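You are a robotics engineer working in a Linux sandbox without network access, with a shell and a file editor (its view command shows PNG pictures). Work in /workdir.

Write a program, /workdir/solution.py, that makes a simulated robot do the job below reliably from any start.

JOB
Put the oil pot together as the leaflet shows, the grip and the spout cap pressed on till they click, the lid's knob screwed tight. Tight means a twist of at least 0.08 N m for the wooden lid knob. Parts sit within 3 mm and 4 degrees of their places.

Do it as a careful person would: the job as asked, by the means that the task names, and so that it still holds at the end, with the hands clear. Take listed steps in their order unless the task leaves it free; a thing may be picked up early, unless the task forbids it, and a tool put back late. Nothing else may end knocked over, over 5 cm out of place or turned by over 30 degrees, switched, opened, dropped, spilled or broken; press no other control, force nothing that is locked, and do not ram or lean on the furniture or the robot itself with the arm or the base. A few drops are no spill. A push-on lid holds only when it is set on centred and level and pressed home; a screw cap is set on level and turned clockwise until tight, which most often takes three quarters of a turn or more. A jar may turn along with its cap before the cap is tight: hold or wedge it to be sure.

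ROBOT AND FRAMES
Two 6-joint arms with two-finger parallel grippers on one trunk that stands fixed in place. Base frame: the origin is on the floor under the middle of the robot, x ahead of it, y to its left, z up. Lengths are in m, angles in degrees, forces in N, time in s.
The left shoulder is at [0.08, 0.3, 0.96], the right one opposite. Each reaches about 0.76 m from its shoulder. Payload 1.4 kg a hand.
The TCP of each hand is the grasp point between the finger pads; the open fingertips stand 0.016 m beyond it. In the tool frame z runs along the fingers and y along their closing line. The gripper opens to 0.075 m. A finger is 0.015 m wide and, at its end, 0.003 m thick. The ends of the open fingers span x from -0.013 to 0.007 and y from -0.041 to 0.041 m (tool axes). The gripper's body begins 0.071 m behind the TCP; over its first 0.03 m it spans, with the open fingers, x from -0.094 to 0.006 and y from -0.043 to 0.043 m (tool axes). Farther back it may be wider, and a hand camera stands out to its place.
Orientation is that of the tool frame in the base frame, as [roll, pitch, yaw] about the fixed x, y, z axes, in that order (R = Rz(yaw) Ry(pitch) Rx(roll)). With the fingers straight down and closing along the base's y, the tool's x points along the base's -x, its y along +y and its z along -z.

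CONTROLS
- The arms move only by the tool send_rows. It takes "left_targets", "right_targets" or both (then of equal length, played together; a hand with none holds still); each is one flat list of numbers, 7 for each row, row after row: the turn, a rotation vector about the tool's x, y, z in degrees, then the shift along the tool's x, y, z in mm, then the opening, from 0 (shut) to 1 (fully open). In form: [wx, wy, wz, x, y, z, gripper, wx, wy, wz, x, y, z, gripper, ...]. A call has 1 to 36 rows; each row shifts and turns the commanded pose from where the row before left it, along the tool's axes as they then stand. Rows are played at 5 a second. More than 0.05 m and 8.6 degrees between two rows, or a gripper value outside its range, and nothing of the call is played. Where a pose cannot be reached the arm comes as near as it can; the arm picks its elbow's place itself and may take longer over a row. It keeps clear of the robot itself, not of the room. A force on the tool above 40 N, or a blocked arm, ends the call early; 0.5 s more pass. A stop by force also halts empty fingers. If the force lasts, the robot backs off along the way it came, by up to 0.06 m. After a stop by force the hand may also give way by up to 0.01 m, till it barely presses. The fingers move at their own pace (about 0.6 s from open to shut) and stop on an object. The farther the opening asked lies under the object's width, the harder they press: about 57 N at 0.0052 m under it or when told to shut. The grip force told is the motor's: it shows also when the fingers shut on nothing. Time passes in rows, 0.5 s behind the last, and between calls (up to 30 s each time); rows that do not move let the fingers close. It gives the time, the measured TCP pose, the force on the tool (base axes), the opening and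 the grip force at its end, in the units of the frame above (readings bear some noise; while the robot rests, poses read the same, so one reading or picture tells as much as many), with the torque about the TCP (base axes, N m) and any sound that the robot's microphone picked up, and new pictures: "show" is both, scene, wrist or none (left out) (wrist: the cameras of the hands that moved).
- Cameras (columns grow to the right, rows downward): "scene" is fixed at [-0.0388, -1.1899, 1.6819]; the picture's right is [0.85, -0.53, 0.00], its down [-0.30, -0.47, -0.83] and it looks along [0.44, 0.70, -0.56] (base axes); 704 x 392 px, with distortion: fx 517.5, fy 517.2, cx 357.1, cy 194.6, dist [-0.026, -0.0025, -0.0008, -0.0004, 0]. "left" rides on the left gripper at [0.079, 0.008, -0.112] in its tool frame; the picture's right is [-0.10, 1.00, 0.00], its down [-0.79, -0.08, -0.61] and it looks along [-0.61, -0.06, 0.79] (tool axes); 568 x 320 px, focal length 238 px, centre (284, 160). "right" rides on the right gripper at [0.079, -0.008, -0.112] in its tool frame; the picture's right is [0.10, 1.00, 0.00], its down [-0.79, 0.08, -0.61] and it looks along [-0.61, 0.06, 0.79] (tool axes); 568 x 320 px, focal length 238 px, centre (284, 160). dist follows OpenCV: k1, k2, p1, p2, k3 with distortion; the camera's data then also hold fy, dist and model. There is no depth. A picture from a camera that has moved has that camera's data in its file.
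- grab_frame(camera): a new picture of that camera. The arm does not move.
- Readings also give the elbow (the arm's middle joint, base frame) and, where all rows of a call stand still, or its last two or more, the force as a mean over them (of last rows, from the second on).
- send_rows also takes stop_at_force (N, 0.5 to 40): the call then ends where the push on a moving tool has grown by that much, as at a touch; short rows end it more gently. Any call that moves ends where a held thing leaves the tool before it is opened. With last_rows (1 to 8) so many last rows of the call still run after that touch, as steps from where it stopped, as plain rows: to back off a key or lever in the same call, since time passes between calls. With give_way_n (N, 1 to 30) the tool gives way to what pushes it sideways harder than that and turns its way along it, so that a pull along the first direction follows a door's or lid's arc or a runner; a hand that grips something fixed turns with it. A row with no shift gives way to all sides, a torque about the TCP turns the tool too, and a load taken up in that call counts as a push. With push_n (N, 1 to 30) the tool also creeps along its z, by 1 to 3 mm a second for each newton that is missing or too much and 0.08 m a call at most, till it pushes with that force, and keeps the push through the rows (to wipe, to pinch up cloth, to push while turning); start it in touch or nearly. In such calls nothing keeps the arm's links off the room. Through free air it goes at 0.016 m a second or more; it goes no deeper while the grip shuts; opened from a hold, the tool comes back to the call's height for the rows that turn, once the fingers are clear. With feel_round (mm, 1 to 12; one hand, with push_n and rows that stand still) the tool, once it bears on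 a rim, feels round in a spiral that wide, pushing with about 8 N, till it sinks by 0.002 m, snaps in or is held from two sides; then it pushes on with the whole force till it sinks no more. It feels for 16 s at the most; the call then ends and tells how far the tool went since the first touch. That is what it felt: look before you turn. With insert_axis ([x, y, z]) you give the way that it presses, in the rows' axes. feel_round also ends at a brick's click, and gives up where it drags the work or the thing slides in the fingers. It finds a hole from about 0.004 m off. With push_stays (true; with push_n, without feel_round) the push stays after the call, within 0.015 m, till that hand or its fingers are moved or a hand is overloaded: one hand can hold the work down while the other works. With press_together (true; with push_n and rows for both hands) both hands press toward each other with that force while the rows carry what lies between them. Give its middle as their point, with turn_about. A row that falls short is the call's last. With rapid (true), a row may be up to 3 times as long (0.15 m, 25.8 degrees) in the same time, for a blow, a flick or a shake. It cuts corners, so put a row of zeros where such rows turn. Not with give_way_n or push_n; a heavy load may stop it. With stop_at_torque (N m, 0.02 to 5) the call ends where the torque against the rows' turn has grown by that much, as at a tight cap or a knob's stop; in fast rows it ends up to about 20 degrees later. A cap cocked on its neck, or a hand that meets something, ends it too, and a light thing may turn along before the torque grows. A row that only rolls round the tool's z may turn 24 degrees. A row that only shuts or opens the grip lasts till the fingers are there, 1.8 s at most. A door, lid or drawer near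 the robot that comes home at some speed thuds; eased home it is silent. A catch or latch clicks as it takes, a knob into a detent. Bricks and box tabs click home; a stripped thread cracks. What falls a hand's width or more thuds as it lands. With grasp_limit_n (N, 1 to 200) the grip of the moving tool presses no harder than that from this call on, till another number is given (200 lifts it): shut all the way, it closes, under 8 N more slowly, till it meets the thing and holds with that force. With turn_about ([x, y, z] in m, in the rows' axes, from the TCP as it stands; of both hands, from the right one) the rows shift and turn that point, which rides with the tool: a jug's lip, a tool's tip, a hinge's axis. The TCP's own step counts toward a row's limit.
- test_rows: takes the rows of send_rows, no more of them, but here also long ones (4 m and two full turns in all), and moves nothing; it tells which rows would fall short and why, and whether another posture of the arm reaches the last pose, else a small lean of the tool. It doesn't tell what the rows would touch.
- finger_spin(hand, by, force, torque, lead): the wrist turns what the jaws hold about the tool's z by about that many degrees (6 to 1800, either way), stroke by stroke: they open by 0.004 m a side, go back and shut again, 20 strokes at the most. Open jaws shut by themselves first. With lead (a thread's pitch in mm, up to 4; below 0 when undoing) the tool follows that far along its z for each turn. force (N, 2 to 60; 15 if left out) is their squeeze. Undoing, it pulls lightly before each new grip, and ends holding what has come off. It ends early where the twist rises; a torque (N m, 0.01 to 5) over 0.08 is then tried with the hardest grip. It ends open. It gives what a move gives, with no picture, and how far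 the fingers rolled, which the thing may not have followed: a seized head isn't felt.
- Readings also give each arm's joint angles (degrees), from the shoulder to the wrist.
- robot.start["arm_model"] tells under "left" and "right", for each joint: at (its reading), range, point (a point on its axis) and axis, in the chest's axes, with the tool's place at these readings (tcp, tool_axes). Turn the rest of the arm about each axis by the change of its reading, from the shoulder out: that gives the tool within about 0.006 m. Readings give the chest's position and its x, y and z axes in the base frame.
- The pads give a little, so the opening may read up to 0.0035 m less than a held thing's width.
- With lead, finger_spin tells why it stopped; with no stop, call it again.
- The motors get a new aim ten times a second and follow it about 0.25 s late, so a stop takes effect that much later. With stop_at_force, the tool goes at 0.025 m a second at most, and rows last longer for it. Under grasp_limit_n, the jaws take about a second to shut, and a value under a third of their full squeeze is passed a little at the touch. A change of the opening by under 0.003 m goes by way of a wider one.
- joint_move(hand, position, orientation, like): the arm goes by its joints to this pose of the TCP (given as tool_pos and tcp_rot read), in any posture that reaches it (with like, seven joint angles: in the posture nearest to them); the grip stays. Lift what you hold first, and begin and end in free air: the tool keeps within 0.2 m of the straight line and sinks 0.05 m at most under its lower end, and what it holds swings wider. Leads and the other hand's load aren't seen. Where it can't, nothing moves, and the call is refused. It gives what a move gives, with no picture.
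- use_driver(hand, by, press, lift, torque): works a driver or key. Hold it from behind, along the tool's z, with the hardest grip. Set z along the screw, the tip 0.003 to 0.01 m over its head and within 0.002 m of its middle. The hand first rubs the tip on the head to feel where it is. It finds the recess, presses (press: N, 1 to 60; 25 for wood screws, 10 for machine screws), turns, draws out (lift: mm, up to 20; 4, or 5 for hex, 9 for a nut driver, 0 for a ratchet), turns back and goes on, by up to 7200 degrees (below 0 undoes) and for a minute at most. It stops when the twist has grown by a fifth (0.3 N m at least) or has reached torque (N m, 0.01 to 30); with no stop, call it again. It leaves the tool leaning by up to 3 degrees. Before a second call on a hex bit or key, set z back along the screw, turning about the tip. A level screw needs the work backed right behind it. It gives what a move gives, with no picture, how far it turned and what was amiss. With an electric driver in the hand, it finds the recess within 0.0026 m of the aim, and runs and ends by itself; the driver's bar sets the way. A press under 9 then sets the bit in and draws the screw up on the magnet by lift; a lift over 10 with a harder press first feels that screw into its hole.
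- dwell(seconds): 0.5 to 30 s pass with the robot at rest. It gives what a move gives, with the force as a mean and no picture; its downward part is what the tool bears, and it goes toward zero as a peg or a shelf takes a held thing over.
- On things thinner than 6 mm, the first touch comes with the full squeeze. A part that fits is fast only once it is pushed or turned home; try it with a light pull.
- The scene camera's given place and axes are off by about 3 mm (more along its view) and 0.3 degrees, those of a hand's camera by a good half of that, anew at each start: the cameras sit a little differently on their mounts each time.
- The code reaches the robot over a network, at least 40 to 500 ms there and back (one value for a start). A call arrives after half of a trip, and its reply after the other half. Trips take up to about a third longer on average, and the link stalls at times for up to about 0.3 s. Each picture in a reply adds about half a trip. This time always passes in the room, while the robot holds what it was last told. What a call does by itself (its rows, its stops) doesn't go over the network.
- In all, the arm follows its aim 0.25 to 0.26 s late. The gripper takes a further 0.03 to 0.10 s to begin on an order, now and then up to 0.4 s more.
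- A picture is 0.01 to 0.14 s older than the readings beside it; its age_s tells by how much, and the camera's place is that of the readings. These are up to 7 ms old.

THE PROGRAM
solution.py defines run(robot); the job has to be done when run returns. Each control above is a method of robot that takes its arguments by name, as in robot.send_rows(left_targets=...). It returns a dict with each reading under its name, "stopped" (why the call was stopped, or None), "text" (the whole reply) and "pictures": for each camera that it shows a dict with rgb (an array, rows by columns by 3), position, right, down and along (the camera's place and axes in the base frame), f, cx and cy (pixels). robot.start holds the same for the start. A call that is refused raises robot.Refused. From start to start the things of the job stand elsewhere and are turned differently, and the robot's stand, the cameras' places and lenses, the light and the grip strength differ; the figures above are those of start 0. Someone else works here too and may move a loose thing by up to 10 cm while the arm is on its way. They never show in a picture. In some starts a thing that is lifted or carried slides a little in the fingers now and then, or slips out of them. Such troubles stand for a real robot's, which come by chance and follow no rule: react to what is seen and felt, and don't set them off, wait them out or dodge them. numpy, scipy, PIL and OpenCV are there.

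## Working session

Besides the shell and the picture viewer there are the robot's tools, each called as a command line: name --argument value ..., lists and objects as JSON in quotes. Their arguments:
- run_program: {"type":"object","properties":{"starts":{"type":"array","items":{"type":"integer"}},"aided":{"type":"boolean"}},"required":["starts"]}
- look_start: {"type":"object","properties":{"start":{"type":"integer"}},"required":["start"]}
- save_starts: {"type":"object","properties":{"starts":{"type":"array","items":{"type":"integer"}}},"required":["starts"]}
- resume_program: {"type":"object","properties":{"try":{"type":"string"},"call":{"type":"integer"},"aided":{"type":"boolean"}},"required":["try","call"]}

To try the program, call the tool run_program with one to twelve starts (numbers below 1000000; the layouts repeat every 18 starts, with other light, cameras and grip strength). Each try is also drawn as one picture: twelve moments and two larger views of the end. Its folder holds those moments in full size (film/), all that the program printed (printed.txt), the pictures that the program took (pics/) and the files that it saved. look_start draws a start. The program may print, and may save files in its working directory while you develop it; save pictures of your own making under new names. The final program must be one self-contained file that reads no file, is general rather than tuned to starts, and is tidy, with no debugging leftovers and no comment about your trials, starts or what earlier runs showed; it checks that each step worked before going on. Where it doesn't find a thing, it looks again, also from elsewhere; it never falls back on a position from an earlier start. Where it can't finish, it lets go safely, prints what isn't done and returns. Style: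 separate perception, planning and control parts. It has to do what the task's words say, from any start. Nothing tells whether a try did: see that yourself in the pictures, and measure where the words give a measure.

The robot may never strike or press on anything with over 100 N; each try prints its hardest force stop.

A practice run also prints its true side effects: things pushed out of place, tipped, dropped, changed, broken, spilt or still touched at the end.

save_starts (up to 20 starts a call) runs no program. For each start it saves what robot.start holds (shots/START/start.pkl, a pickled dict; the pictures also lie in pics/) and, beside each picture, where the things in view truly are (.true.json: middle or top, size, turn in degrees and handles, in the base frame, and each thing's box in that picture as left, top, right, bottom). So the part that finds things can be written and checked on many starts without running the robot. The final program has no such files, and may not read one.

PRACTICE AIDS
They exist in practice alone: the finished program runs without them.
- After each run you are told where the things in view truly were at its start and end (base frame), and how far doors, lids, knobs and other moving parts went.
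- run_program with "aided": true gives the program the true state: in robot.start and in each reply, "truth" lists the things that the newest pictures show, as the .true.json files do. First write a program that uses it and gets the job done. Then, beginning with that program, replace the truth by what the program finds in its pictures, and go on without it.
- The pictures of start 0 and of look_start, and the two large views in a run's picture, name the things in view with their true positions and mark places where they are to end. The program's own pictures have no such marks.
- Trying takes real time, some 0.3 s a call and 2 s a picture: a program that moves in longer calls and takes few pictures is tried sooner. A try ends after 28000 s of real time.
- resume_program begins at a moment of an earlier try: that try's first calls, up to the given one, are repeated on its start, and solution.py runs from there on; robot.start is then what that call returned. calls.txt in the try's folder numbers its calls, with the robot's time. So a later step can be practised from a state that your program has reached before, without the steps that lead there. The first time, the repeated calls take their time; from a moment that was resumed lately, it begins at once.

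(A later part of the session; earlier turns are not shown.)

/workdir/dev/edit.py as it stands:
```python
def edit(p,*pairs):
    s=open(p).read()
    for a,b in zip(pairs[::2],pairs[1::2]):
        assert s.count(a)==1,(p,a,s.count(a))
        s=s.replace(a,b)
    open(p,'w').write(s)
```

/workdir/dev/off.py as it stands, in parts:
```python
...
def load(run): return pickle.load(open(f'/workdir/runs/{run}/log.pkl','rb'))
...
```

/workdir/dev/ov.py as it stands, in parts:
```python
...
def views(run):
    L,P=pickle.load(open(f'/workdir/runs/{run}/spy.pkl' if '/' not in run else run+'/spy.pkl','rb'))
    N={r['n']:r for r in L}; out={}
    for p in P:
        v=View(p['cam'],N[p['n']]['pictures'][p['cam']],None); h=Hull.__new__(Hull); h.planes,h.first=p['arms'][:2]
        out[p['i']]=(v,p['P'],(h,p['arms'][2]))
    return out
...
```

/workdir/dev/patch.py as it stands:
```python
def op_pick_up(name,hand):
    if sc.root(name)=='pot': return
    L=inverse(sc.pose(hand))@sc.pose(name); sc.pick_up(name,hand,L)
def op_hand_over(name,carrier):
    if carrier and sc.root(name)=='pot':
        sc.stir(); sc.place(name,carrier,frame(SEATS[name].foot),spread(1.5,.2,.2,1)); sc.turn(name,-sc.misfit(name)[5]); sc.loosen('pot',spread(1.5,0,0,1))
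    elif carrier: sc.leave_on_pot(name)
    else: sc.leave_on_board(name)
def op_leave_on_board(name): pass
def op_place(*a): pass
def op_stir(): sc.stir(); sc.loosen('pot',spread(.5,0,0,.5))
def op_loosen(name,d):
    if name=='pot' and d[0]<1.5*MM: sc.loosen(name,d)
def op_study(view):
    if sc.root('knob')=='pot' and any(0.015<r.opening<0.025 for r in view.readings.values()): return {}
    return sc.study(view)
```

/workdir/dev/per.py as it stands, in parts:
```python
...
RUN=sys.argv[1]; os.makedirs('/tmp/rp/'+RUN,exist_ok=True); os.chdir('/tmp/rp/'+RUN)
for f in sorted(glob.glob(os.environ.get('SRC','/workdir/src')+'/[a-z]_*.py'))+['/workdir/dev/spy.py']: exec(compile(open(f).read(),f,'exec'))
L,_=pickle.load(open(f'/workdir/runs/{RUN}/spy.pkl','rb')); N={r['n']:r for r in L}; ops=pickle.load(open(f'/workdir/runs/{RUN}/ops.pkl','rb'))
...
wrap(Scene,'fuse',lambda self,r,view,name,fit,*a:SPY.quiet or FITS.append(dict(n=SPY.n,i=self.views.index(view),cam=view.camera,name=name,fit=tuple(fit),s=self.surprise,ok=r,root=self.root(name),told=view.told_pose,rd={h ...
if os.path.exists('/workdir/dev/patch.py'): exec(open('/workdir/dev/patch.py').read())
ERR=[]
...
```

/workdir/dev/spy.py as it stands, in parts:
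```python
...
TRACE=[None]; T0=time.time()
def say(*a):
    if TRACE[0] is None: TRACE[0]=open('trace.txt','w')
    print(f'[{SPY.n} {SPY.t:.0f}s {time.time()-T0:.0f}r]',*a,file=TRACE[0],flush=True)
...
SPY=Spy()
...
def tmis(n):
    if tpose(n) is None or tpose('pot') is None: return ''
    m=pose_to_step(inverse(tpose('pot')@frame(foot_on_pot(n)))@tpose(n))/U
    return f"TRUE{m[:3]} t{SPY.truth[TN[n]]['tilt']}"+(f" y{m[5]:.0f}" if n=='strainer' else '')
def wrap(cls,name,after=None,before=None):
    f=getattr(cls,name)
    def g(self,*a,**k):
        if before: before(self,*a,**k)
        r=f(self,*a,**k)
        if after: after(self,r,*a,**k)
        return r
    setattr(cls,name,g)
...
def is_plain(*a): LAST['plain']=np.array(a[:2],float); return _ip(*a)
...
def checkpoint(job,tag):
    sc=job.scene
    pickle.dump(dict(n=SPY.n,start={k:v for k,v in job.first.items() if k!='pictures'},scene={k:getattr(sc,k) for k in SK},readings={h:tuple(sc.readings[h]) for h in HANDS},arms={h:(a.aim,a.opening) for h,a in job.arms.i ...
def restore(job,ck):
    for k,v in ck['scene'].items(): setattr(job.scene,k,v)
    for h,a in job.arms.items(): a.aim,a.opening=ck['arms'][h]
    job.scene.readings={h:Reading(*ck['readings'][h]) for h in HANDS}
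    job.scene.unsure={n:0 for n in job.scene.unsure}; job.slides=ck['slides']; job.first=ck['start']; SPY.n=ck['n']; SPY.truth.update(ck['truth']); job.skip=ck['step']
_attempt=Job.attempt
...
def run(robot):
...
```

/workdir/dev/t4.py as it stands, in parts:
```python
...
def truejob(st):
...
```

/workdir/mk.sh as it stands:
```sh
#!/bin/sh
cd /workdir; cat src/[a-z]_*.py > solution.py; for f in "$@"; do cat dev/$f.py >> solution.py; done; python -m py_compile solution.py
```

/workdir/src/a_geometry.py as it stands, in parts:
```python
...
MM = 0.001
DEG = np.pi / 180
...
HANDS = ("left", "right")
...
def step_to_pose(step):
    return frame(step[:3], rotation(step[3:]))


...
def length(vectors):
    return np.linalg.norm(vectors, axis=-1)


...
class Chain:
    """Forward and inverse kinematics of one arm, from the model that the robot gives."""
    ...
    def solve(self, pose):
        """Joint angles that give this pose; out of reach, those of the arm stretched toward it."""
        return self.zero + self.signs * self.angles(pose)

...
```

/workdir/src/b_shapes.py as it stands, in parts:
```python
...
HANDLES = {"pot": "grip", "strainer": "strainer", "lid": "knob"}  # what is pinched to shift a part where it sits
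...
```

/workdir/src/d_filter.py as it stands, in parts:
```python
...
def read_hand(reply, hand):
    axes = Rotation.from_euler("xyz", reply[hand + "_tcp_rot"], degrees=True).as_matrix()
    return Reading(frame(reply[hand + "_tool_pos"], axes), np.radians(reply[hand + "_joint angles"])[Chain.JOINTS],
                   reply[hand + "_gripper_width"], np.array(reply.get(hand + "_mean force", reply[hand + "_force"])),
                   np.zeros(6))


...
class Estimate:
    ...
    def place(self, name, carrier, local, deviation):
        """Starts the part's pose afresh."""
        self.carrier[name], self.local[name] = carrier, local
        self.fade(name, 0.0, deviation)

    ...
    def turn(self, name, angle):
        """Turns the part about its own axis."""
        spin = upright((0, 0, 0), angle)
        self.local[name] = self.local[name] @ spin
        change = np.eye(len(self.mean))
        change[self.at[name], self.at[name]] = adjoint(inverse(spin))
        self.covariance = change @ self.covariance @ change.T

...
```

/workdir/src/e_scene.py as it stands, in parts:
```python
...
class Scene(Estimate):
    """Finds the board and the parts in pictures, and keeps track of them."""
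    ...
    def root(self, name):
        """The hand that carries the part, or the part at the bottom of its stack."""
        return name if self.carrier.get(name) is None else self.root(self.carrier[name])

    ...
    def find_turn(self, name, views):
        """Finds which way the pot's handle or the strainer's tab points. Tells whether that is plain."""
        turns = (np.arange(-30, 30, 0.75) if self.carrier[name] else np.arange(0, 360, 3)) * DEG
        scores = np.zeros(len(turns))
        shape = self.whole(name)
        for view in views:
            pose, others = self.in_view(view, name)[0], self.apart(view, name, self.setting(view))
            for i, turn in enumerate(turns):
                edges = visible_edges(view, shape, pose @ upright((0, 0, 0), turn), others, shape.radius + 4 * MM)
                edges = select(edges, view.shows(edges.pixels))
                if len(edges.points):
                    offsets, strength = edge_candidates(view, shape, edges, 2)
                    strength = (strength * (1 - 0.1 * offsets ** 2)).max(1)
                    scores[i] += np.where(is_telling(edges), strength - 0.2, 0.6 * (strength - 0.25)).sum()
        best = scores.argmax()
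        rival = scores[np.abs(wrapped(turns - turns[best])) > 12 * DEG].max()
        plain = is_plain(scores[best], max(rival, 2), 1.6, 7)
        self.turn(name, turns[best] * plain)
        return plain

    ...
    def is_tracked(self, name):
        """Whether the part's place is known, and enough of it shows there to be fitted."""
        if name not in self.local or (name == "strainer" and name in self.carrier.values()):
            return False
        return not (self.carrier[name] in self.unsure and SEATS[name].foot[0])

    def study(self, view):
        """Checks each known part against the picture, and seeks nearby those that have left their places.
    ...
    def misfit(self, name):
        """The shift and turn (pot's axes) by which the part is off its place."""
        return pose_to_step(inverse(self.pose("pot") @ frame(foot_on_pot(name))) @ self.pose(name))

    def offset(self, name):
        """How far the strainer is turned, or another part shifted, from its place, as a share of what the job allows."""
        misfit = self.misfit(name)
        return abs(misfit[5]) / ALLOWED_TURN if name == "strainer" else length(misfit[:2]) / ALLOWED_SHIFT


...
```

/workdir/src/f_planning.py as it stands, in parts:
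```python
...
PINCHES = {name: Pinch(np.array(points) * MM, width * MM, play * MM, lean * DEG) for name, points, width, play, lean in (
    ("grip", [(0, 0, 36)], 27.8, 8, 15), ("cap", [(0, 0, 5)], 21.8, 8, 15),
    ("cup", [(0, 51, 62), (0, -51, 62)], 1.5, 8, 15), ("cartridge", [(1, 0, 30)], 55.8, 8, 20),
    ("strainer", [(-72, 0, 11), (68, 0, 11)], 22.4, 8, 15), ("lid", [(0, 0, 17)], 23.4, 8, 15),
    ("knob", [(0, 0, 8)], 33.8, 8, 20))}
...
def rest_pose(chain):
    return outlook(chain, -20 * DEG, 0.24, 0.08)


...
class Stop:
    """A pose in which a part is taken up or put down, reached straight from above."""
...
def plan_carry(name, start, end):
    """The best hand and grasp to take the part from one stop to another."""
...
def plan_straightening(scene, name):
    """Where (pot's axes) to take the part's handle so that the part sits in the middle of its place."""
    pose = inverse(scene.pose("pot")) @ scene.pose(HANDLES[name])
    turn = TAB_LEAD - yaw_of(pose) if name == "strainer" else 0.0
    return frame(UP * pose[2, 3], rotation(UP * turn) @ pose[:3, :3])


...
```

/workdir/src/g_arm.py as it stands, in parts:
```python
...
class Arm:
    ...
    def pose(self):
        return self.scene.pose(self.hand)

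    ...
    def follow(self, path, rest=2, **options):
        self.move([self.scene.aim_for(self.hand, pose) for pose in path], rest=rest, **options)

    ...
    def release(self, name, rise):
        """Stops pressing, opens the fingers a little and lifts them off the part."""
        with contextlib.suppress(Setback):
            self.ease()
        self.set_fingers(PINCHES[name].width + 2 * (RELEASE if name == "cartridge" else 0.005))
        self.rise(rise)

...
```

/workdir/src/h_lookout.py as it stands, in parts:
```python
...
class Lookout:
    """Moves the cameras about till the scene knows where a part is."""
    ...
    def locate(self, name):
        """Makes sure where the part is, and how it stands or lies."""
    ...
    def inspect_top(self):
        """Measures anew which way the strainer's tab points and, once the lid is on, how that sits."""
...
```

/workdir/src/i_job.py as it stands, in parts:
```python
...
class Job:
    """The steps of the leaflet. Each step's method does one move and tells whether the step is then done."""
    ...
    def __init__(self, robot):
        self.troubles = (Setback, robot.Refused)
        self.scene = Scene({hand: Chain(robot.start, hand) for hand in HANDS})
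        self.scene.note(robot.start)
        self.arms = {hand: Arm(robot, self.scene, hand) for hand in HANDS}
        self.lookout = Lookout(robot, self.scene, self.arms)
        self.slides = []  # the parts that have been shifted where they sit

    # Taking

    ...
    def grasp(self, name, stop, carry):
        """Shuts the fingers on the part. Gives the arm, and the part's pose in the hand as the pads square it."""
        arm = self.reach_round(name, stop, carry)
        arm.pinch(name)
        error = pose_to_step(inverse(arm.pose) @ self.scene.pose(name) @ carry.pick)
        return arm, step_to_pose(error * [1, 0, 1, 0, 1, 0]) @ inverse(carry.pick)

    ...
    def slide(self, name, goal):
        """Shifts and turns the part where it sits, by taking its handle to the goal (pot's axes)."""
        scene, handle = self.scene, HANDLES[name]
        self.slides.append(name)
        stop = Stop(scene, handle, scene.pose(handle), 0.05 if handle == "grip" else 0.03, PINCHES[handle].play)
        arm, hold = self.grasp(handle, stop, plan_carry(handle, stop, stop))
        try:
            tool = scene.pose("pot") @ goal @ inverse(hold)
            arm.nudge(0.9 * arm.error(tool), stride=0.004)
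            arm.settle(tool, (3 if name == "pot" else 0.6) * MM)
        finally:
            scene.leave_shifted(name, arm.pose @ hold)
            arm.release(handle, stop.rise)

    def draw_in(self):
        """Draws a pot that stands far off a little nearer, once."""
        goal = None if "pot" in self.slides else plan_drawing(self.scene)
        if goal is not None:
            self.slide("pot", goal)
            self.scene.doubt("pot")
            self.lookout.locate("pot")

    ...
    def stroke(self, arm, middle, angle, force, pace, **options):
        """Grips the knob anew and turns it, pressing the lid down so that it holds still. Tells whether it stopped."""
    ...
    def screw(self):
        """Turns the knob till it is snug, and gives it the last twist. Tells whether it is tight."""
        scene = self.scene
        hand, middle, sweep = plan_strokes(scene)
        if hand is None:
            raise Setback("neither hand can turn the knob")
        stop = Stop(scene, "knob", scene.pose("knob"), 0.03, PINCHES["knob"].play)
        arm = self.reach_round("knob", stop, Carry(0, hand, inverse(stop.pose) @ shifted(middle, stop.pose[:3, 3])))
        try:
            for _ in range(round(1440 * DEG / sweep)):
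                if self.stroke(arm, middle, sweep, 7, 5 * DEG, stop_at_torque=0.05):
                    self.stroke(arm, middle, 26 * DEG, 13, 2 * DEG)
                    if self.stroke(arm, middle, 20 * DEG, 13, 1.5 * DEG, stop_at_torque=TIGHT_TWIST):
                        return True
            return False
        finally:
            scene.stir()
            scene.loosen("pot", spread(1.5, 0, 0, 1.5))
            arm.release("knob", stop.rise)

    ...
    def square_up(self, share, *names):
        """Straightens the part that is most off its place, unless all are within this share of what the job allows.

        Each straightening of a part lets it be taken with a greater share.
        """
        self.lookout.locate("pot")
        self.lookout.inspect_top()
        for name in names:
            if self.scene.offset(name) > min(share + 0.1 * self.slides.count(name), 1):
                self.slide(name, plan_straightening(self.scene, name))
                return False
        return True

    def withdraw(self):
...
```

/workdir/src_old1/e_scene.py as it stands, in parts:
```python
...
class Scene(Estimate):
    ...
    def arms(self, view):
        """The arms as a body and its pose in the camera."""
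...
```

```bash
cd /workdir && cat > /tmp/ed3.py <<'EOF'
exec(open('/workdir/dev/edit.py').read())
edit('src/i_job.py',
'''        """Shifts and turns the part where it sits, by taking its handle to the goal (pot's axes)."""
        scene, handle = self.scene, HANDLES[name]
        self.slides.append(name)
        stop = Stop(scene, handle, scene.pose(handle), 0.05 if handle == "grip" else 0.03, PINCHES[handle].play)
        arm, hold = self.grasp(handle, stop, plan_carry(handle, stop, stop))
''','''        """Shifts and turns the part where it sits, by taking its handle to the goal (pot's axes).

        Tells whether a hand could get at the handle.
        """
        scene, handle = self.scene, HANDLES[name]
        stop = Stop(scene, handle, scene.pose(handle), 0.05 if handle == "grip" else 0.03, PINCHES[handle].play)
        carry = plan_carry(handle, stop, stop)
        if carry.hand is None:
            return False
        self.slides.append(name)
        arm, hold = self.grasp(handle, stop, carry)
''',
'''            arm.release(handle, stop.rise)
''','''            arm.release(handle, stop.rise)
        return True
''',
'''        if goal is not None:
            self.slide("pot", goal)
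''','''        if goal is not None and self.slide("pot", goal):
''',
'''        """Straightens the part that is most off its place, unless all are within this share of what the job allows.

        Each straightening of a part lets it be taken with a greater share.
        """
        self.lookout.locate("pot")
        self.lookout.inspect_top()
        for name in names:
            if self.scene.offset(name) > min(share + 0.1 * self.slides.count(name), 1):
                self.slide(name, plan_straightening(self.scene, name))
                return False
        return True
''','''        """Straightens a part that is off by over this share of what the job allows; each time the share grows."""
        scene = self.scene
        self.lookout.locate("pot")
        self.lookout.inspect_top()
        for name in names:
            off = scene.offset(name) > min(share + 0.1 * self.slides.count(name), 1)
            if off and self.slide(name, plan_straightening(scene, name)):
                return False
        return all(scene.offset(name) < 1 for name in names)
''')
edit('dev/patch.py','''    return sc.study(view)
''','''    r=sc.study(view)
    if sc.root('lid')=='pot' and all(x.opening>0.06 for x in view.readings.values()):
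        GROUP.append(view)
        if len(GROUP)>1: sc.find_turn('strainer',GROUP[-4:]); say('   TAB',sc.misfit('strainer')/U,tmis('strainer'))
    else: GROUP.clear()
    return r
GROUP=[]
''')
EOF
python /tmp/ed3.py; export OMP_NUM_THREADS=1; (python dev/per.py 017_start0 > /tmp/a.txt 2>&1 &) ; python dev/per.py 017_start11 > /tmp/b.txt 2>&1; sleep 5; grep -E "SUM|TAB|turn|Error" /tmp/a.txt /tmp/b.txt | cut -c1-170
```

```text
/tmp/a.txt:[17 42s 9r]   turn pot True 6 [119.6   2. ] err[-0.6  0.7 -0.1] tilt 0.0/0 yaw 1.0
/tmp/a.txt:[17 42s 10r]   turn strainer True 5 [34.6  4.8] err[-1.4  0.6  0.3] tilt 0.0/0 yaw -0.0
/tmp/a.txt:[388 651s 23r]   turn strainer True 2 [10.1  2. ] err[-3.5  0.3 -0.1] tilt 0.2/0 yaw 0.5
/tmp/a.txt:[388 651s 23r]    TAB [ 0.6 -0.8  0.2 -0.1 -0.   2.5] TRUE[-0.3 -1.3  0.1] t0 y2
/tmp/a.txt:[390 656s 24r]   turn strainer True 3 [15.7  4.8] err[-3.5  0.5 -0.1] tilt 0.2/0 yaw -0.2
/tmp/a.txt:[390 656s 24r]    TAB [ 0.6 -0.7  0.2 -0.1 -0.   1.7] TRUE[-0.3 -1.3  0.1] t0 y2
/tmp/a.txt:[393 669s 25r]   turn strainer True 4 [19.8  5.7] err[-3.4  0.8 -0.1] tilt 0.3/0 yaw -0.1
/tmp/a.txt:[393 669s 25r]    TAB [ 0.8 -0.7  0.2 -0.1  0.1  1.8] TRUE[-0.3 -1.3  0.1] t0 y2
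/tmp/a.txt:[396 681s 26r]   turn strainer True 4 [18.4  6.6] err[-3.4  0.7 -0.1] tilt 0.3/0 yaw -0.9
/tmp/a.txt:[396 681s 26r]    TAB [ 0.8 -0.7  0.2 -0.1  0.1  1. ] TRUE[-0.3 -1.3  0.1] t0 y2
/tmp/a.txt:[398 685s 28r]   turn strainer True 4 [16.8  5.9] err[-3.5  0.9 -0.1] tilt 0.3/0 yaw 0.6
/tmp/a.txt:[398 685s 28r]    TAB [ 0.8 -0.6  0.2 -0.1  0.   2.5] TRUE[-0.3 -1.3  0.1] t0 y2
/tmp/a.txt:[400 690s 29r]   turn strainer True 4 [15.8  4.9] err[-3.4  0.5 -0. ] tilt 0.3/0 yaw -0.9
/tmp/a.txt:[400 690s 29r]    TAB [ 0.8 -0.6  0.3 -0.1  0.   1.1] TRUE[-0.3 -1.3  0.1] t0 y2
/tmp/a.txt:[403 703s 30r]   turn strainer True 4 [17.6  6.1] err[-3.4  0.7 -0.1] tilt 0.3/0 yaw -0.8
/tmp/a.txt:[403 703s 30r]    TAB [ 0.9 -0.7  0.2 -0.1  0.1  1.1] TRUE[-0.3 -1.3  0.1] t0 y2
/tmp/a.txt:[443 792s 32r]   turn strainer False 2 [8.5 2. ] err[-3.5 -1.1 -0.1] tilt 0.2/0 yaw -0.9
/tmp/a.txt:[443 792s 32r]    TAB [-0.1  0.4  0.2 -0.1 -0.   1.1] TRUE[-0.  -0.3  0.1] t0 y2
/tmp/a.txt:[445 797s 33r]   turn strainer False 3 [10.6  4.8] err[-3.5 -0.9 -0. ] tilt 0.3/0 yaw -0.8
/tmp/a.txt:[445 797s 33r]    TAB [-0.1  0.4  0.3 -0.1 -0.   1.1] TRUE[-0.  -0.3  0.1] t0 y2
/tmp/a.txt:[447 801s 34r]   turn strainer True 4 [17.8  3.3] err[-3.5 -0.6 -0. ] tilt 0.3/0 yaw 0.6
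/tmp/a.txt:[447 801s 34r]    TAB [-0.1  0.5  0.3 -0.1 -0.   2.6] TRUE[-0.  -0.3  0.1] t0 y2
/tmp/a.txt:[449 806s 35r]   turn strainer True 4 [21.3  3. ] err[-3.5 -0.6 -0. ] tilt 0.3/0 yaw -0.1
/tmp/a.txt:[449 806s 35r]    TAB [-0.1  0.5  0.3 -0.1 -0.   1.9] TRUE[-0.  -0.3  0.1] t0 y2
/tmp/a.txt:[452 819s 37r]   turn strainer True 4 [18.2  5.3] err[-3.3 -0.5 -0. ] tilt 0.3/0 yaw -0.0
/tmp/a.txt:[452 819s 37r]    TAB [-0.   0.4  0.3 -0.1  0.1  1.9] TRUE[-0.  -0.3  0.1] t0 y2
/tmp/a.txt:[479 857s 38r]   turn strainer False 2 [8.8 8.1] err[-3.1 -0.4 -0. ] tilt 0.2/0 yaw -0.9
/tmp/a.txt:[479 857s 38r]    TAB [-0.5  1.3  0.3 -0.1  0.   0. ] TRUE[-0.5  0.9  0.1] t0 y1
/tmp/a.txt:[481 860s 39r]   turn strainer False 3 [13.2 11. ] err[-3.2 -0.4 -0. ] tilt 0.2/0 yaw -0.9
/tmp/a.txt:[481 860s 39r]    TAB [-0.5  1.3  0.3 -0.1  0.   0. ] TRUE[-0.5  0.9  0.1] t0 y1
/tmp/a.txt:[484 873s 40r]   turn strainer False 4 [17.6 11. ] err[-3.  -0.2 -0.1] tilt 0.3/0 yaw -0.9
/tmp/a.txt:[484 873s 40r]    TAB [-0.3  1.2  0.2 -0.1  0.1  0. ] TRUE[-0.5  0.9  0.1] t0 y1
/tmp/a.txt:[541 982s 42r]   turn strainer True 2 [10.1  2. ] err[-2.8 -0.3 -0.1] tilt 0.2/0 yaw 1.7
/tmp/a.txt:[541 982s 42r]    TAB [ 1.1 -1.2  0.2 -0.   0.   0.6] TRUE[ 1.4 -1.5  0.1] t0 y-1
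/tmp/a.txt:[543 986s 43r]   turn strainer True 3 [11.8  2.3] err[-2.7 -0.4 -0. ] tilt 0.2/0 yaw 0.9
/tmp/a.txt:[543 986s 43r]    TAB [ 1.1 -1.2  0.2 -0.1  0.  -0.1] TRUE[ 1.4 -1.5  0.1] t0 y-1
/tmp/a.txt:[545 991s 45r]   turn strainer True 4 [18.5  2. ] err[-2.7 -0.4 -0.1] tilt 0.2/0 yaw 0.9
/tmp/a.txt:[545 991s 45r]    TAB [ 1.1 -1.2  0.2 -0.1  0.  -0.1] TRUE[ 1.4 -1.5  0.1] t0 y-1
/tmp/a.txt:[570 1023s 46r]   turn strainer True 2 [10.2  2. ] err[-3.6 -0.9 -0.1] tilt 0.3/0 yaw 0.5
/tmp/a.txt:[570 1023s 46r]    TAB [ 0.7 -0.5  0.2 -0.1  0.1  1.5] TRUE[ 1.  -1.5  0.1] t0 y1
/tmp/a.txt:[594 1054s 47r]   turn strainer True 2 [9.6 2. ] err[-4.8 -0.7 -0.1] tilt 0.2/0 yaw 1.2
/tmp/a.txt:[594 1054s 47r]    TAB [ 0.5 -0.3  0.2 -0.1  0.   2.2] TRUE[ 0.7 -2.5  0.1] t0 y1
/tmp/a.txt:[596 1060s 48r]   turn strainer True 3 [13.8  2.6] err[-4.7 -0.8 -0.1] tilt 0.2/0 yaw 0.5
/tmp/a.txt:[596 1060s 48r]    TAB [ 0.6 -0.2  0.2 -0.1  0.   1.5] TRUE[ 0.7 -2.5  0.1] t0 y1
/tmp/b.txt:[18 46s 8r]   turn pot True 5 [116.3   2. ] err[-1.2 -0.1 -0. ] tilt 0.0/0 yaw -0.0
/tmp/b.txt:[18 46s 10r]   turn strainer True 6 [58.9  5.5] err[-1.7 -0.5  0.3] tilt 0.0/0 yaw 0.0
/tmp/b.txt:[246 382s 19r]   turn strainer False 1 [2.5 2.1] err[ 14.  -13.9   0.3] tilt 0.0/0 yaw 90.0
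/tmp/b.txt:[248 385s 19r]   turn strainer False 2 [5.3 4.3] err[ 13.9 -13.9   0.3] tilt 0.0/0 yaw 90.0
/tmp/b.txt:[250 390s 20r]   turn strainer True 3 [33.8  2.3] err[ 0.8 -0.4  0.2] tilt 0.1/0 yaw -0.0
/tmp/b.txt:[540 877s 30r]   turn strainer True 2 [24.4  2. ] err[-2.1 -0.1  0.2] tilt 0.4/0 yaw -0.1
/tmp/b.txt:[540 877s 30r]    TAB [-2.  -1.   0.3  0.3  0.1  2.3] TRUE[-1.   0.2  0.1] t0 y2
/tmp/b.txt:[570 912s 32r]   turn strainer True 2 [25.6  2. ] err[-2.3  0.6  0.2] tilt 0.4/0 yaw 1.0
/tmp/b.txt:[570 912s 32r]    TAB [-1.4 -0.3  0.3  0.3  0.1  2.3] TRUE[0.2 1.3 0.1] t0 y1
/tmp/b.txt:[660 1095s 35r]   turn strainer True 2 [18.  2.] err[-3.  -1.4  0.3] tilt 0.4/0 yaw 0.1
/tmp/b.txt:[660 1095s 35r]    TAB [-2.7 -0.8  0.4  0.4 -0.  -7.3] TRUE[-2.7  1.   0.1] t0 y-8
/tmp/b.txt:[662 1099s 36r]   turn strainer True 3 [24.3  2. ] err[-3.3 -1.2  0.3] tilt 0.4/0 yaw 0.0
/tmp/b.txt:[662 1099s 36r]    TAB [-2.8 -1.2  0.3  0.4  0.  -7.4] TRUE[-2.7  1.   0.1] t0 y-8
/tmp/b.txt:[686 1131s 38r]   turn strainer True 2 [24.5  2. ] err[-2.8  0.4  0.2] tilt 0.4/0 yaw 0.3
/tmp/b.txt:[686 1131s 38r]    TAB [-0.9 -0.6  0.3  0.3  0.1  0.8] TRUE[0.4 1.3 0.1] t0 y0
/tmp/b.txt:SUM 017_start11 fits 642 median 1.5 mean(clip70) 3.33 >20: 13 >70: 2
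/tmp/b.txt:SUM   cup 0 35 mean [ 0.3 -0.1 -0.4] rms [0.6 0.7 0.5]
/tmp/b.txt:SUM   cup 1 64 mean [ 0.1 -0.7 -0.1] rms [1.  1.  0.3]
/tmp/b.txt:SUM   strainer 0 12 mean [ 0.2 -0.7  0.1 -0.2] rms [0.3 0.8 0.4 0.2]
/tmp/b.txt:SUM   lid 1 80 mean [-0.2 -0.8  0.4] rms [1.  1.3 0.8]
/tmp/b.txt:SUM   knob 1 71 mean [-0.3 -0.6  0.2] rms [1.  1.2 0.6]
/tmp/b.txt:SUM   left ('foot', [2.1, 0.8, -1.0, -0.0, -1.1, 0.1]) ('offset', [-0.5, -0.6, 0.6, 0.4, -1.2, 2.8]) ('sag', [2.2, -0.1, 1.7])
/tmp/b.txt:SUM   right ('foot', [15.3, -5.7, -8.8, 0.1, -0.7, -0.1]) ('offset', [-0.6, -0.4, -0.3, 4.9, -2.2, 1.2]) ('sag', [2.4, -1.4, 1.1])
```

```bash
cd /workdir && grep SUM /tmp/a.txt | cut -c1-150; grep -A4 "TAB" /tmp/a.txt /tmp/b.txt | grep -E "SITS (lid)" | cut -c1-120; grep "SITS knob" /tmp/a.txt /tmp/b.txt | cut -c1-120 | awk 'NR%5==0'
```

```text
SUM 017_start0 fits 440 median 0.6 mean(clip70) 1.14 >20: 0 >70: 0
SUM   cup 0 17 mean [-0.   0.9  0. ] rms [0.2 0.9 0.3]
SUM   cup 1 43 mean [0.  0.2 0. ] rms [0.3 0.3 0.1]
SUM   strainer 0 5 mean [ 0.3 -0.1  0.  -1.9] rms [0.4 0.5 0.1 1.9]
SUM   lid 1 60 mean [0.2 0.1 0.1] rms [0.4 0.5 0.4]
SUM   knob 1 54 mean [ 0.3 -0.   0. ] rms [0.4 0.3 0.2]
SUM   left ('foot', [-5.8, 1.5, 0.3, 0.2, -1.5, 0.1]) ('offset', [-0.6, 0.4, 1.1, -1.9, -2.3, 0.7]) ('sag', [0.8, -0.6, 2.1])
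SUM   right ('foot', [-3.2, -1.1, -0.9, -0.1, -1.4, 0.1]) ('offset', [0.2, 0.4, 0.5, -0.8, 0.7, 2.5]) ('sag', [1.5, -0.3, 1.5])
/tmp/a.txt-[388 651s 23r]    SITS lid [ 1.4 -1.8  0.3 -0.1 -0.1  2.5] TRUE[ 1.4 -1.7  0.2] t0
/tmp/a.txt-[390 656s 24r]    SITS lid [ 1.4 -1.9  0.3 -0.1 -0.1  1.7] TRUE[ 1.4 -1.7  0.2] t0
/tmp/a.txt-[393 669s 25r]    SITS lid [ 1.5 -1.8  0.5 -0.1  0.   1.8] TRUE[ 1.4 -1.7  0.2] t0
/tmp/a.txt-[396 681s 26r]    SITS lid [ 1.5 -1.8  0.5 -0.1  0.   1. ] TRUE[ 1.4 -1.7  0.2] t0
/tmp/a.txt-[398 685s 28r]    SITS lid [ 1.5 -1.8  0.5 -0.1  0.   2.5] TRUE[ 1.4 -1.7  0.2] t0
/tmp/a.txt-[400 690s 29r]    SITS lid [ 1.5 -1.8  0.5 -0.1  0.   1.1] TRUE[ 1.4 -1.7  0.2] t0
/tmp/a.txt-[403 703s 30r]    SITS lid [ 1.5 -1.8  0.6 -0.1  0.   1.1] TRUE[ 1.4 -1.7  0.2] t0
/tmp/a.txt-[443 792s 32r]    SITS lid [-0.   0.5  0.4 -0.2 -0.   1.1] TRUE[-0.   0.7  0.2] t0
/tmp/a.txt-[445 797s 33r]    SITS lid [-0.   0.5  0.4 -0.2  0.   1.1] TRUE[-0.   0.7  0.2] t0
/tmp/a.txt-[447 801s 34r]    SITS lid [-0.   0.6  0.4 -0.2  0.   2.6] TRUE[-0.   0.7  0.2] t0
/tmp/a.txt-[449 806s 35r]    SITS lid [-0.   0.5  0.4 -0.2  0.   1.9] TRUE[-0.   0.7  0.2] t0
/tmp/a.txt-[452 819s 37r]    SITS lid [-0.   0.5  0.5 -0.2  0.1  1.9] TRUE[-0.   0.7  0.2] t0
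/tmp/a.txt-[479 857s 38r]    SITS lid [-0.6  1.9  0.4 -0.1  0.1  0. ] TRUE[-0.8  1.9  0.2] t0
/tmp/a.txt-[481 860s 39r]    SITS lid [-0.6  1.9  0.5 -0.1  0.   0. ] TRUE[-0.8  1.9  0.2] t0
/tmp/a.txt-[484 873s 40r]    SITS lid [-0.6  1.9  0.5 -0.1  0.1  0. ] TRUE[-0.8  1.9  0.2] t0
/tmp/a.txt-[541 982s 42r]    SITS lid [ 1.8 -2.2  0.4 -0.1  0.1  0.6] TRUE[ 1.2 -2.7  0.2] t0
/tmp/a.txt-[543 986s 43r]    SITS lid [ 1.7 -2.2  0.4 -0.1  0.  -0.1] TRUE[ 1.2 -2.7  0.2] t0
/tmp/a.txt-[545 991s 45r]    SITS lid [ 1.7 -2.2  0.4 -0.1  0.  -0.1] TRUE[ 1.2 -2.7  0.2] t0
/tmp/a.txt-[570 1023s 46r]    SITS lid [ 1.3 -1.2  0.3 -0.1  0.1  1.5] TRUE[ 0.5 -1.5  0.2] t0
/tmp/a.txt-[594 1054s 47r]    SITS lid [ 0.9 -0.7  0.3 -0.1  0.1  2.2] TRUE[ 0.7 -0.5  0.2] t0
/tmp/a.txt-[596 1060s 48r]    SITS lid [ 1.  -0.7  0.4 -0.1  0.   1.5] TRUE[ 0.7 -0.5  0.2] t0
/tmp/a.txt-[599 1072s 50r]    SITS lid [ 1.  -0.7  0.5 -0.1  0.1  1.5] TRUE[ 0.7 -0.5  0.2] t0
/tmp/b.txt-[540 877s 30r]    SITS lid [-3.1 -1.6  0.9  0.4  0.1  2.3] TRUE[-2.  -0.3  0.2] t0
/tmp/b.txt-[570 912s 32r]    SITS lid [-1.9 -0.7  0.9  0.4  0.1  2.3] TRUE[-1.   0.7  0.2] t0
/tmp/b.txt-[660 1095s 35r]    SITS lid [-3.5 -1.   1.1  0.4 -0.  -7.3] TRUE[-3.  -0.3  0.2] t0
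/tmp/b.txt-[662 1099s 36r]    SITS lid [-3.4 -1.   1.   0.4 -0.  -7.4] TRUE[-3.  -0.3  0.2] t0
/tmp/b.txt-[686 1131s 38r]    SITS lid [-0.4 -0.6  0.8  0.3  0.1  0.8] TRUE[ 0.  -0.2  0.2] t0
/tmp/a.txt:[351 570s 21r]    SITS knob [ 0.7 -0.7  3.4  0.4  0.1 -1.3] TRUE[ 0.5 -1.5  3. ] t0
/tmp/a.txt:[388 651s 23r]    SITS knob [ 1.4 -1.7  2.   0.3  0.   2.5] TRUE[ 1.4 -1.7  2. ] t0
/tmp/a.txt:[400 690s 29r]    SITS knob [ 1.6 -1.7  2.   0.4  0.   1.1] TRUE[ 1.4 -1.7  2. ] t0
/tmp/a.txt:[425 747s 31r]    SITS knob [ 1.  -0.5  1.6  0.2  0.2  1.1] TRUE[ 0.7 -0.5  2. ] t0
/tmp/a.txt:[447 801s 34r]    SITS knob [ 0.1  0.7  1.2  0.3 -0.1  2.6] TRUE[-0.   0.7  1. ] t0
/tmp/a.txt:[477 854s 37r]    SITS knob [-0.6  1.9  0.8  0.6  0.1  0. ] TRUE[-0.8  1.9  1. ] t0
/tmp/a.txt:[489 888s 41r]    SITS knob [-0.6  1.9  0.8  0.4  0.1  0. ] TRUE[-0.8  1.9  1. ] t0
/tmp/a.txt:[533 967s 42r]    SITS knob [ 2.5 -0.2  0.2  0.6  0.5 -0.1] TRUE[1.9 0.2 0. ] t0
/tmp/a.txt:[547 996s 45r]    SITS knob [ 1.7 -2.2  0.   0.5  0.2 -0.1] TRUE[ 1.2 -2.7  0. ] t0
/tmp/a.txt:[574 1030s 46r]    SITS knob [ 1.5 -1.3 -0.   0.3  0.1  1.5] TRUE[ 0.5 -1.5  0. ] t0
/tmp/b.txt:[412 637s 26r]    SITS knob [-0.6  3.3  1.9  0.2  0.4 -0.2] TRUE[2. 2. 3.] t0
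/tmp/b.txt:[434 679s 27r]    SITS knob [-0.1 -1.   2.5  0.   0.4  0.3] TRUE[-2. -1.  3.] t0
/tmp/b.txt:[479 758s 28r]    SITS knob [-3.7 -1.9  1.8 -0.   0.2  0.6] TRUE[-4.  -2.2  2. ] t0
/tmp/b.txt:[506 819s 29r]    SITS knob [-4.9 -0.3  2.4  0.2 -0.1  0.8] TRUE[-4.   0.6  2. ] t0
/tmp/b.txt:[540 877s 30r]    SITS knob [-3.1 -1.5  2.4 -0.  -0.   2.3] TRUE[-2.  -0.3  2. ] t0
/tmp/b.txt:[574 928s 32r]    SITS knob [-2.  -0.4  2.6 -0.3 -0.1  2.3] TRUE[-1.   0.7  2. ] t0
/tmp/b.txt:[598 959s 33r]    SITS knob [-2.3 -0.7  3.3 -0.8 -0.2  2.5] TRUE[-1.  -1.3  2. ] t0
/tmp/b.txt:[650 1062s 34r]    SITS knob [-3.7 -1.7  2.   0.  -0.1  2.6] TRUE[-3.  -0.3  1. ] t0
/tmp/b.txt:[662 1099s 36r]    SITS knob [-3.4 -0.8  1.6  0.1 -0.1 -7.4] TRUE[-3.  -0.3  1. ] t0
/tmp/b.txt:[690 1147s 38r]    SITS knob [-0.4 -0.3  1.3 -0.6 -0.2  0.8] TRUE[ 0.  -0.2  1. ] t0
/tmp/b.txt:[745 1256s 39r]    SITS knob [-4.  -0.5  0.5  0.  -0.1  0.7] TRUE[-4.   0.4  0. ] t0
/tmp/b.txt:[772 1291s 41r]    SITS knob [-1.6  0.5  0.6 -0.5  0.1  0. ] TRUE[-1.1  1.6  0. ] t0
/tmp/b.txt:[789 1324s 42r]    SITS knob [-2.5  2.5 -0.3 -0.8 -0.4  0. ] TRUE[-2.1  2.5  0. ] t0
/tmp/b.txt:[810 1366s 43r]    SITS knob [-1.6  1.8  0.1 -0.4 -0.   0. ] TRUE[-1.1  1.3  0. ] t0
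/tmp/b.txt:[839 1403s 44r]    SITS knob [ 0.2 -1.3  0.1 -0.4 -0.1  0. ] TRUE[ 0.1 -1.6  0. ] t0
```

```bash
cd /workdir && cat > /tmp/ed4.py <<'EOF'
exec(open('/workdir/dev/edit.py').read())
edit('src/e_scene.py',
'''        plain = is_plain(scores[best], max(rival, 2), 1.6, 7)
''','''        plain = is_plain(scores[best], max(rival, 2), *((1.3, 5) if self.carrier[name] else (1.6, 7)))
''')
edit('src/i_job.py',
'''        self.slides = []  # the parts that have been shifted where they sit
''','''        self.slides = []  # the parts that have been shifted where they sit
        self.screwed = 0.0  # how far the knob has turned freely
''',
'''                if self.stroke(arm, middle, sweep, 7, 5 * DEG, stop_at_torque=0.05):
                    self.stroke''','''                if not self.stroke(arm, middle, sweep, 7, 5 * DEG, stop_at_torque=0.05):
                    self.screwed += sweep
                elif self.screwed > 180 * DEG:  # a knob that stops sooner is cocked rather than snug
                    self.stroke''')
edit('dev/spy.py',"slides=job.slides","slides=job.slides,screwed=job.screwed","job.slides=ck['slides']","job.slides=ck['slides']; job.screwed=ck['screwed']")
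EOF
python /tmp/ed4.py; mv dev/patch.py dev/patch017.py
cat > dev/dry.py <<'EOF'
# dry run with a perfect kinematic robot and no pictures
exec(open('/workdir/dev/t4.py').read().split("if __name__")[0])
os.makedirs('/tmp/dry',exist_ok=True); os.chdir('/tmp/dry')
class V:
    def __init__(s,c): s.camera=c
View=V
def _add(self,camera,picture): self.views.append(V(camera)); return self.views[-1]
def _study(self,view):
    for n in self.local: self.doubts[n]=0
    return {n:True for n in self.local if self.is_tracked(n)}
Scene.add_view=_add; Scene.study=_study
Scene.find_turn=lambda self,n,v:is_plain(10,1,1,1); Scene.find_lie=lambda self,n,v:True; Scene.recent_views=lambda self,n:[]
def _survey(self):
    for h,a in self.arms.items(): a.follow([rest_pose(self.scene.chains[h])])
    return True
Lookout.survey=_survey
exec(open('/workdir/dev/spy.py').read()); keep=lambda *a:0; TRACE[0]=open('/tmp/dry/trace.txt','w')
class Fake:
    class Refused(Exception): pass
    def __init__(s,S): s.start=S; s.r={k:v for k,v in S.items() if k!='pictures'}; s.P={h:read_hand(S,h).pose for h in HANDS}; s.C={h:Chain(S,h) for h in HANDS}; s.tw=0; s.pics=0
    def grab_frame(s,camera): return dict(s.r,pictures={camera:0})
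    def send_rows(s,**k):
        r=s.r=dict(s.r,text='',stopped=None,pictures={h:0 for h in HANDS}); s.pics+='show' in k
        for h in HANDS:
            if h+'_targets' not in k: continue
            for row in np.reshape(k[h+'_targets'],(-1,7)):
                assert length(row[:3])<8.6 and length(row[3:6])<50 and 0<=row[6]<=1,row
                s.P[h]=s.P[h]@step_to_pose(np.r_[row[3:6]*MM,row[:3]*DEG]); r['time_s']+=.2
            r['time_s']+=.7; P=s.P[h]; sc=SPY.job.scene
            r[h+'_tool_pos']=P[:3,3].copy(); r[h+'_tcp_rot']=Rotation.from_matrix(P[:3,:3]).as_euler('xyz',degrees=True)
            r[h+'_joint angles']=np.insert(s.C[h].solve(P)/DEG,2,0); r[h+'_gripper_width']=row[6]*.075 or WIDTH[0]
        if any(f.name=='press_on' for f in traceback.extract_stack()) and not any(f.name=='sink' for f in traceback.extract_stack()): r['text']='heard: snap'
        if 'stop_at_torque' in k:
            s.tw+=1
            if s.tw>9: r['stopped']='torque'; sc.turn('strainer',-2*DEG); sc.local['lid'][0,3]+=.004
        return r
WIDTH=[0]; wrap(Arm,'pinch',None,lambda self,n:WIDTH.__setitem__(0,PINCHES[n].width))
for st in sys.argv[1:]:
    t=truejob(int(st)); S=pickle.load(open(f'/workdir/shots/{st}/start.pkl','rb')); SPY.robot=Fake(S); SPY.n=0
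    job=SPY.job=Job(SPY); job.first=S; job.skip=0; job.step=-1; job.scene.board=t.scene.board
    for n in t.scene.local: job.scene.place(n,None,t.scene.local[n],U)
    job.run(); print(st,'calls',SPY.n,'pics',SPY.robot.pics,'time',SPY.t)
EOF
export OMP_NUM_THREADS=1; python dev/dry.py 11 28 2>&1 | tail -30; grep -v -E "look|travel|fingers" /tmp/dry/trace.txt | cut -c1-150 | head -120 | tail -60
```

```text
Done: find the parts.
Done: put the grip on.
Done: put the cap on.
Done: put the cup on.
Done: put the cartridge on.
Done: put the strainer on.
Done: put the lid on.
Done: put the knob on.
Done: screw the knob tight.
Done: set the strainer and the lid straight.
The oil pot is put together.
11 calls 392 pics 97 time 706.1000000000198
Done: find the parts.
Done: put the grip on.
Done: put the cap on.
Done: put the cup on.
Done: put the cartridge on.
Done: put the strainer on.
Done: put the lid on.
Done: put the knob on.
Done: screw the knob tight.
Done: set the strainer and the lid straight.
The oil pot is put together.
28 calls 370 pics 91 time 668.5000000000128
[159 242s 4r] PUT cartridge pot None None
[159 242s 4r]    SITS cartridge [0. 0. 0. 0. 0. 0.] 
[159 242s 4r] CHECKPOINT step 5
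[169 261s 5r]   sink -0.0 -0.0,0.2,6.0 L0 F0 | -0.0,0.2,3.0 L0 F0 | -0.0,0.2,1.0 L0 F0 | -0.0,0.1,-0.0 L0 F0
[169 261s 5r]   settle right [ 0.  -0.1  0.  -0.  -0.  -0. ]
[172 267s 5r] took strainer right lean 20 
[177 279s 5r]   settle right [-0.1  0.1 -2.  -0.  -0.   0. ]
[179 280s 5r]   settle right [-0.1  0.1 -2.  -0.  -0.   0. ]
[179 280s 5r] lined strainer  pot  ['right', 'left']
[186 287s 5r]   sink 0.0 0.0,-0.0,24.2 L0 F0 | 0.0,-0.0,18.2 L0 F0 | 0.0,-0.0,12.2 L0 F0 | 0.0,-0.0,6.2 L0 F0 | 0.0,-0.0,3.1 L0 F0 | 0.0,-0.0,1.1 L0 F
[186 287s 5r]   settle right [-0.  0. -0. -0. -0.  0.]
[190 291s 5r] PUT strainer pot None None
[190 291s 5r]    SITS strainer [0. 0. 0. 0. 0. 1.] 
[195 303s 5r] inspected strainer 2
[195 303s 5r]    SITS cup [0. 0. 0. 0. 0. 0.] 
[195 303s 5r]    SITS strainer [0. 0. 0. 0. 0. 1.] 
[195 303s 5r]    SITS strainer [0. 0. 0. 0. 0. 1.] 
[195 303s 5r] CHECKPOINT step 6
[205 321s 5r]   sink -0.0 -0.0,0.1,6.0 L0 F0 | -0.0,0.1,3.0 L0 F0 | -0.0,0.1,1.0 L0 F0 | -0.0,0.1,-0.0 L0 F0
[205 321s 5r]   settle left [ 0.  -0.1  0.   0.  -0.  -0. ]
[208 327s 5r] took lid left lean 35 
[213 341s 5r]   settle left [-0.1 -0.1 -2.  -0.   0.  -0. ]
[215 342s 5r]   settle left [-0.1 -0.1 -2.  -0.   0.  -0. ]
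[215 342s 5r] lined lid  pot  ['left', 'right']
[219 346s 5r]   sink 0.0 0.0,0.1,7.2 L0 F0 | 0.0,0.0,3.6 L0 F0 | 0.0,0.0,1.6 L0 F0 | 0.0,0.0,0.0 L0 F0
[219 346s 5r]   settle left [-0. -0. -0. -0.  0.  0.]
[223 351s 5r] PUT lid pot None None
[223 351s 5r]    SITS lid [0. 0. 0. 0. 0. 1.] 
[223 351s 5r] CHECKPOINT step 7
[233 371s 6r]   sink 0.0 0.1,0.2,6.0 L0 F0 | 0.0,0.1,3.0 L0 F0 | 0.0,0.0,1.0 L0 F0 | 0.0,0.0,0.0 L0 F0
[233 371s 6r]   settle right [-0. -0. -0.  0. -0.  0.]
[236 377s 6r] took knob right lean 35 
[241 390s 6r]   settle right [-0.1  0.2 -2.   0.   0.   0. ]
[243 392s 6r]   settle right [-0.1  0.2 -2.   0.   0.   0. ]
[243 392s 6r] lined knob  pot  ['right', 'left']
[248 397s 6r]   sink -0.0 0.0,-0.1,11.4 L0 F0 | 0.0,-0.0,5.7 L0 F0 | -0.0,0.0,2.9 L0 F0 | -0.0,0.0,0.9 L0 F0 | -0.0,0.0,-0.0 L0 F0
[252 401s 6r] PUT knob pot None None
[252 401s 6r]    SITS knob [0. 0. 0. 0. 0. 1.] 
[252 401s 6r] CHECKPOINT step 8
[262 417s 6r]   sink 0.0 -0.2,0.3,6.0 L0 F0 | -0.1,0.1,3.0 L0 F0 | -0.0,0.0,1.0 L0 F0 | -0.0,0.0,0.0 L0 F0
[262 417s 6r]   settle right [ 0. -0. -0.  0.  0. -0.]
[264 421s 6r]   settle right [ 0.3 -0.5  0.   0.  -0.  -0. ]
[266 423s 6r]   before  lid [0. 0.]  str  cup  inhand [11.3 -0.4 25. ]
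[268 429s 6r]   twist 96 stop False shift [0. 0.]
[270 434s 6r]   settle right [ 0.3 -0.5  0.   0.  -0.  -0. ]
[272 436s 6r]   before  lid [0. 0.]  str  cup  inhand [11.3 -0.4 25. ]
[274 442s 7r]   twist 96 stop False shift [0. 0.]
[276 447s 7r]   settle right [ 0.3 -0.5  0.   0.  -0.  -0. ]
[278 449s 7r]   before  lid [0. 0.]  str  cup  inhand [11.3 -0.4 25. ]
[280 455s 7r]   twist 96 stop False shift [0. 0.]
[282 460s 7r]   settle right [ 0.3 -0.5  0.   0.  -0.  -0. ]
[284 462s 7r]   before  lid [0. 0.]  str  cup  inhand [11.3 -0.4 25. ]
[286 468s 7r]   twist 96 stop False shift [0. 0.]
[288 473s 7r]   settle right [ 0.3 -0.5  0.   0.  -0.  -0. ]
[290 475s 7r]   before  lid [0. 0.]  str  cup  inhand [11.3 -0.4 25. ]
[292 481s 7r]   twist 96 stop False shift [0. 0.]
[294 486s 7r]   settle right [ 0.3 -0.5  0.   0.  -0.  -0. ]
[296 488s 7r]   before  lid [0. 0.]  str  cup  inhand [11.3 -0.4 25. ]
[298 494s 7r]   twist 96 stop False shift [0. 0.]
[300 499s 7r]   settle right [ 0.3 -0.5  0.   0.  -0.  -0. ]
```

```bash
cd /workdir && ./mk.sh spy
```

```text
(no output)
```

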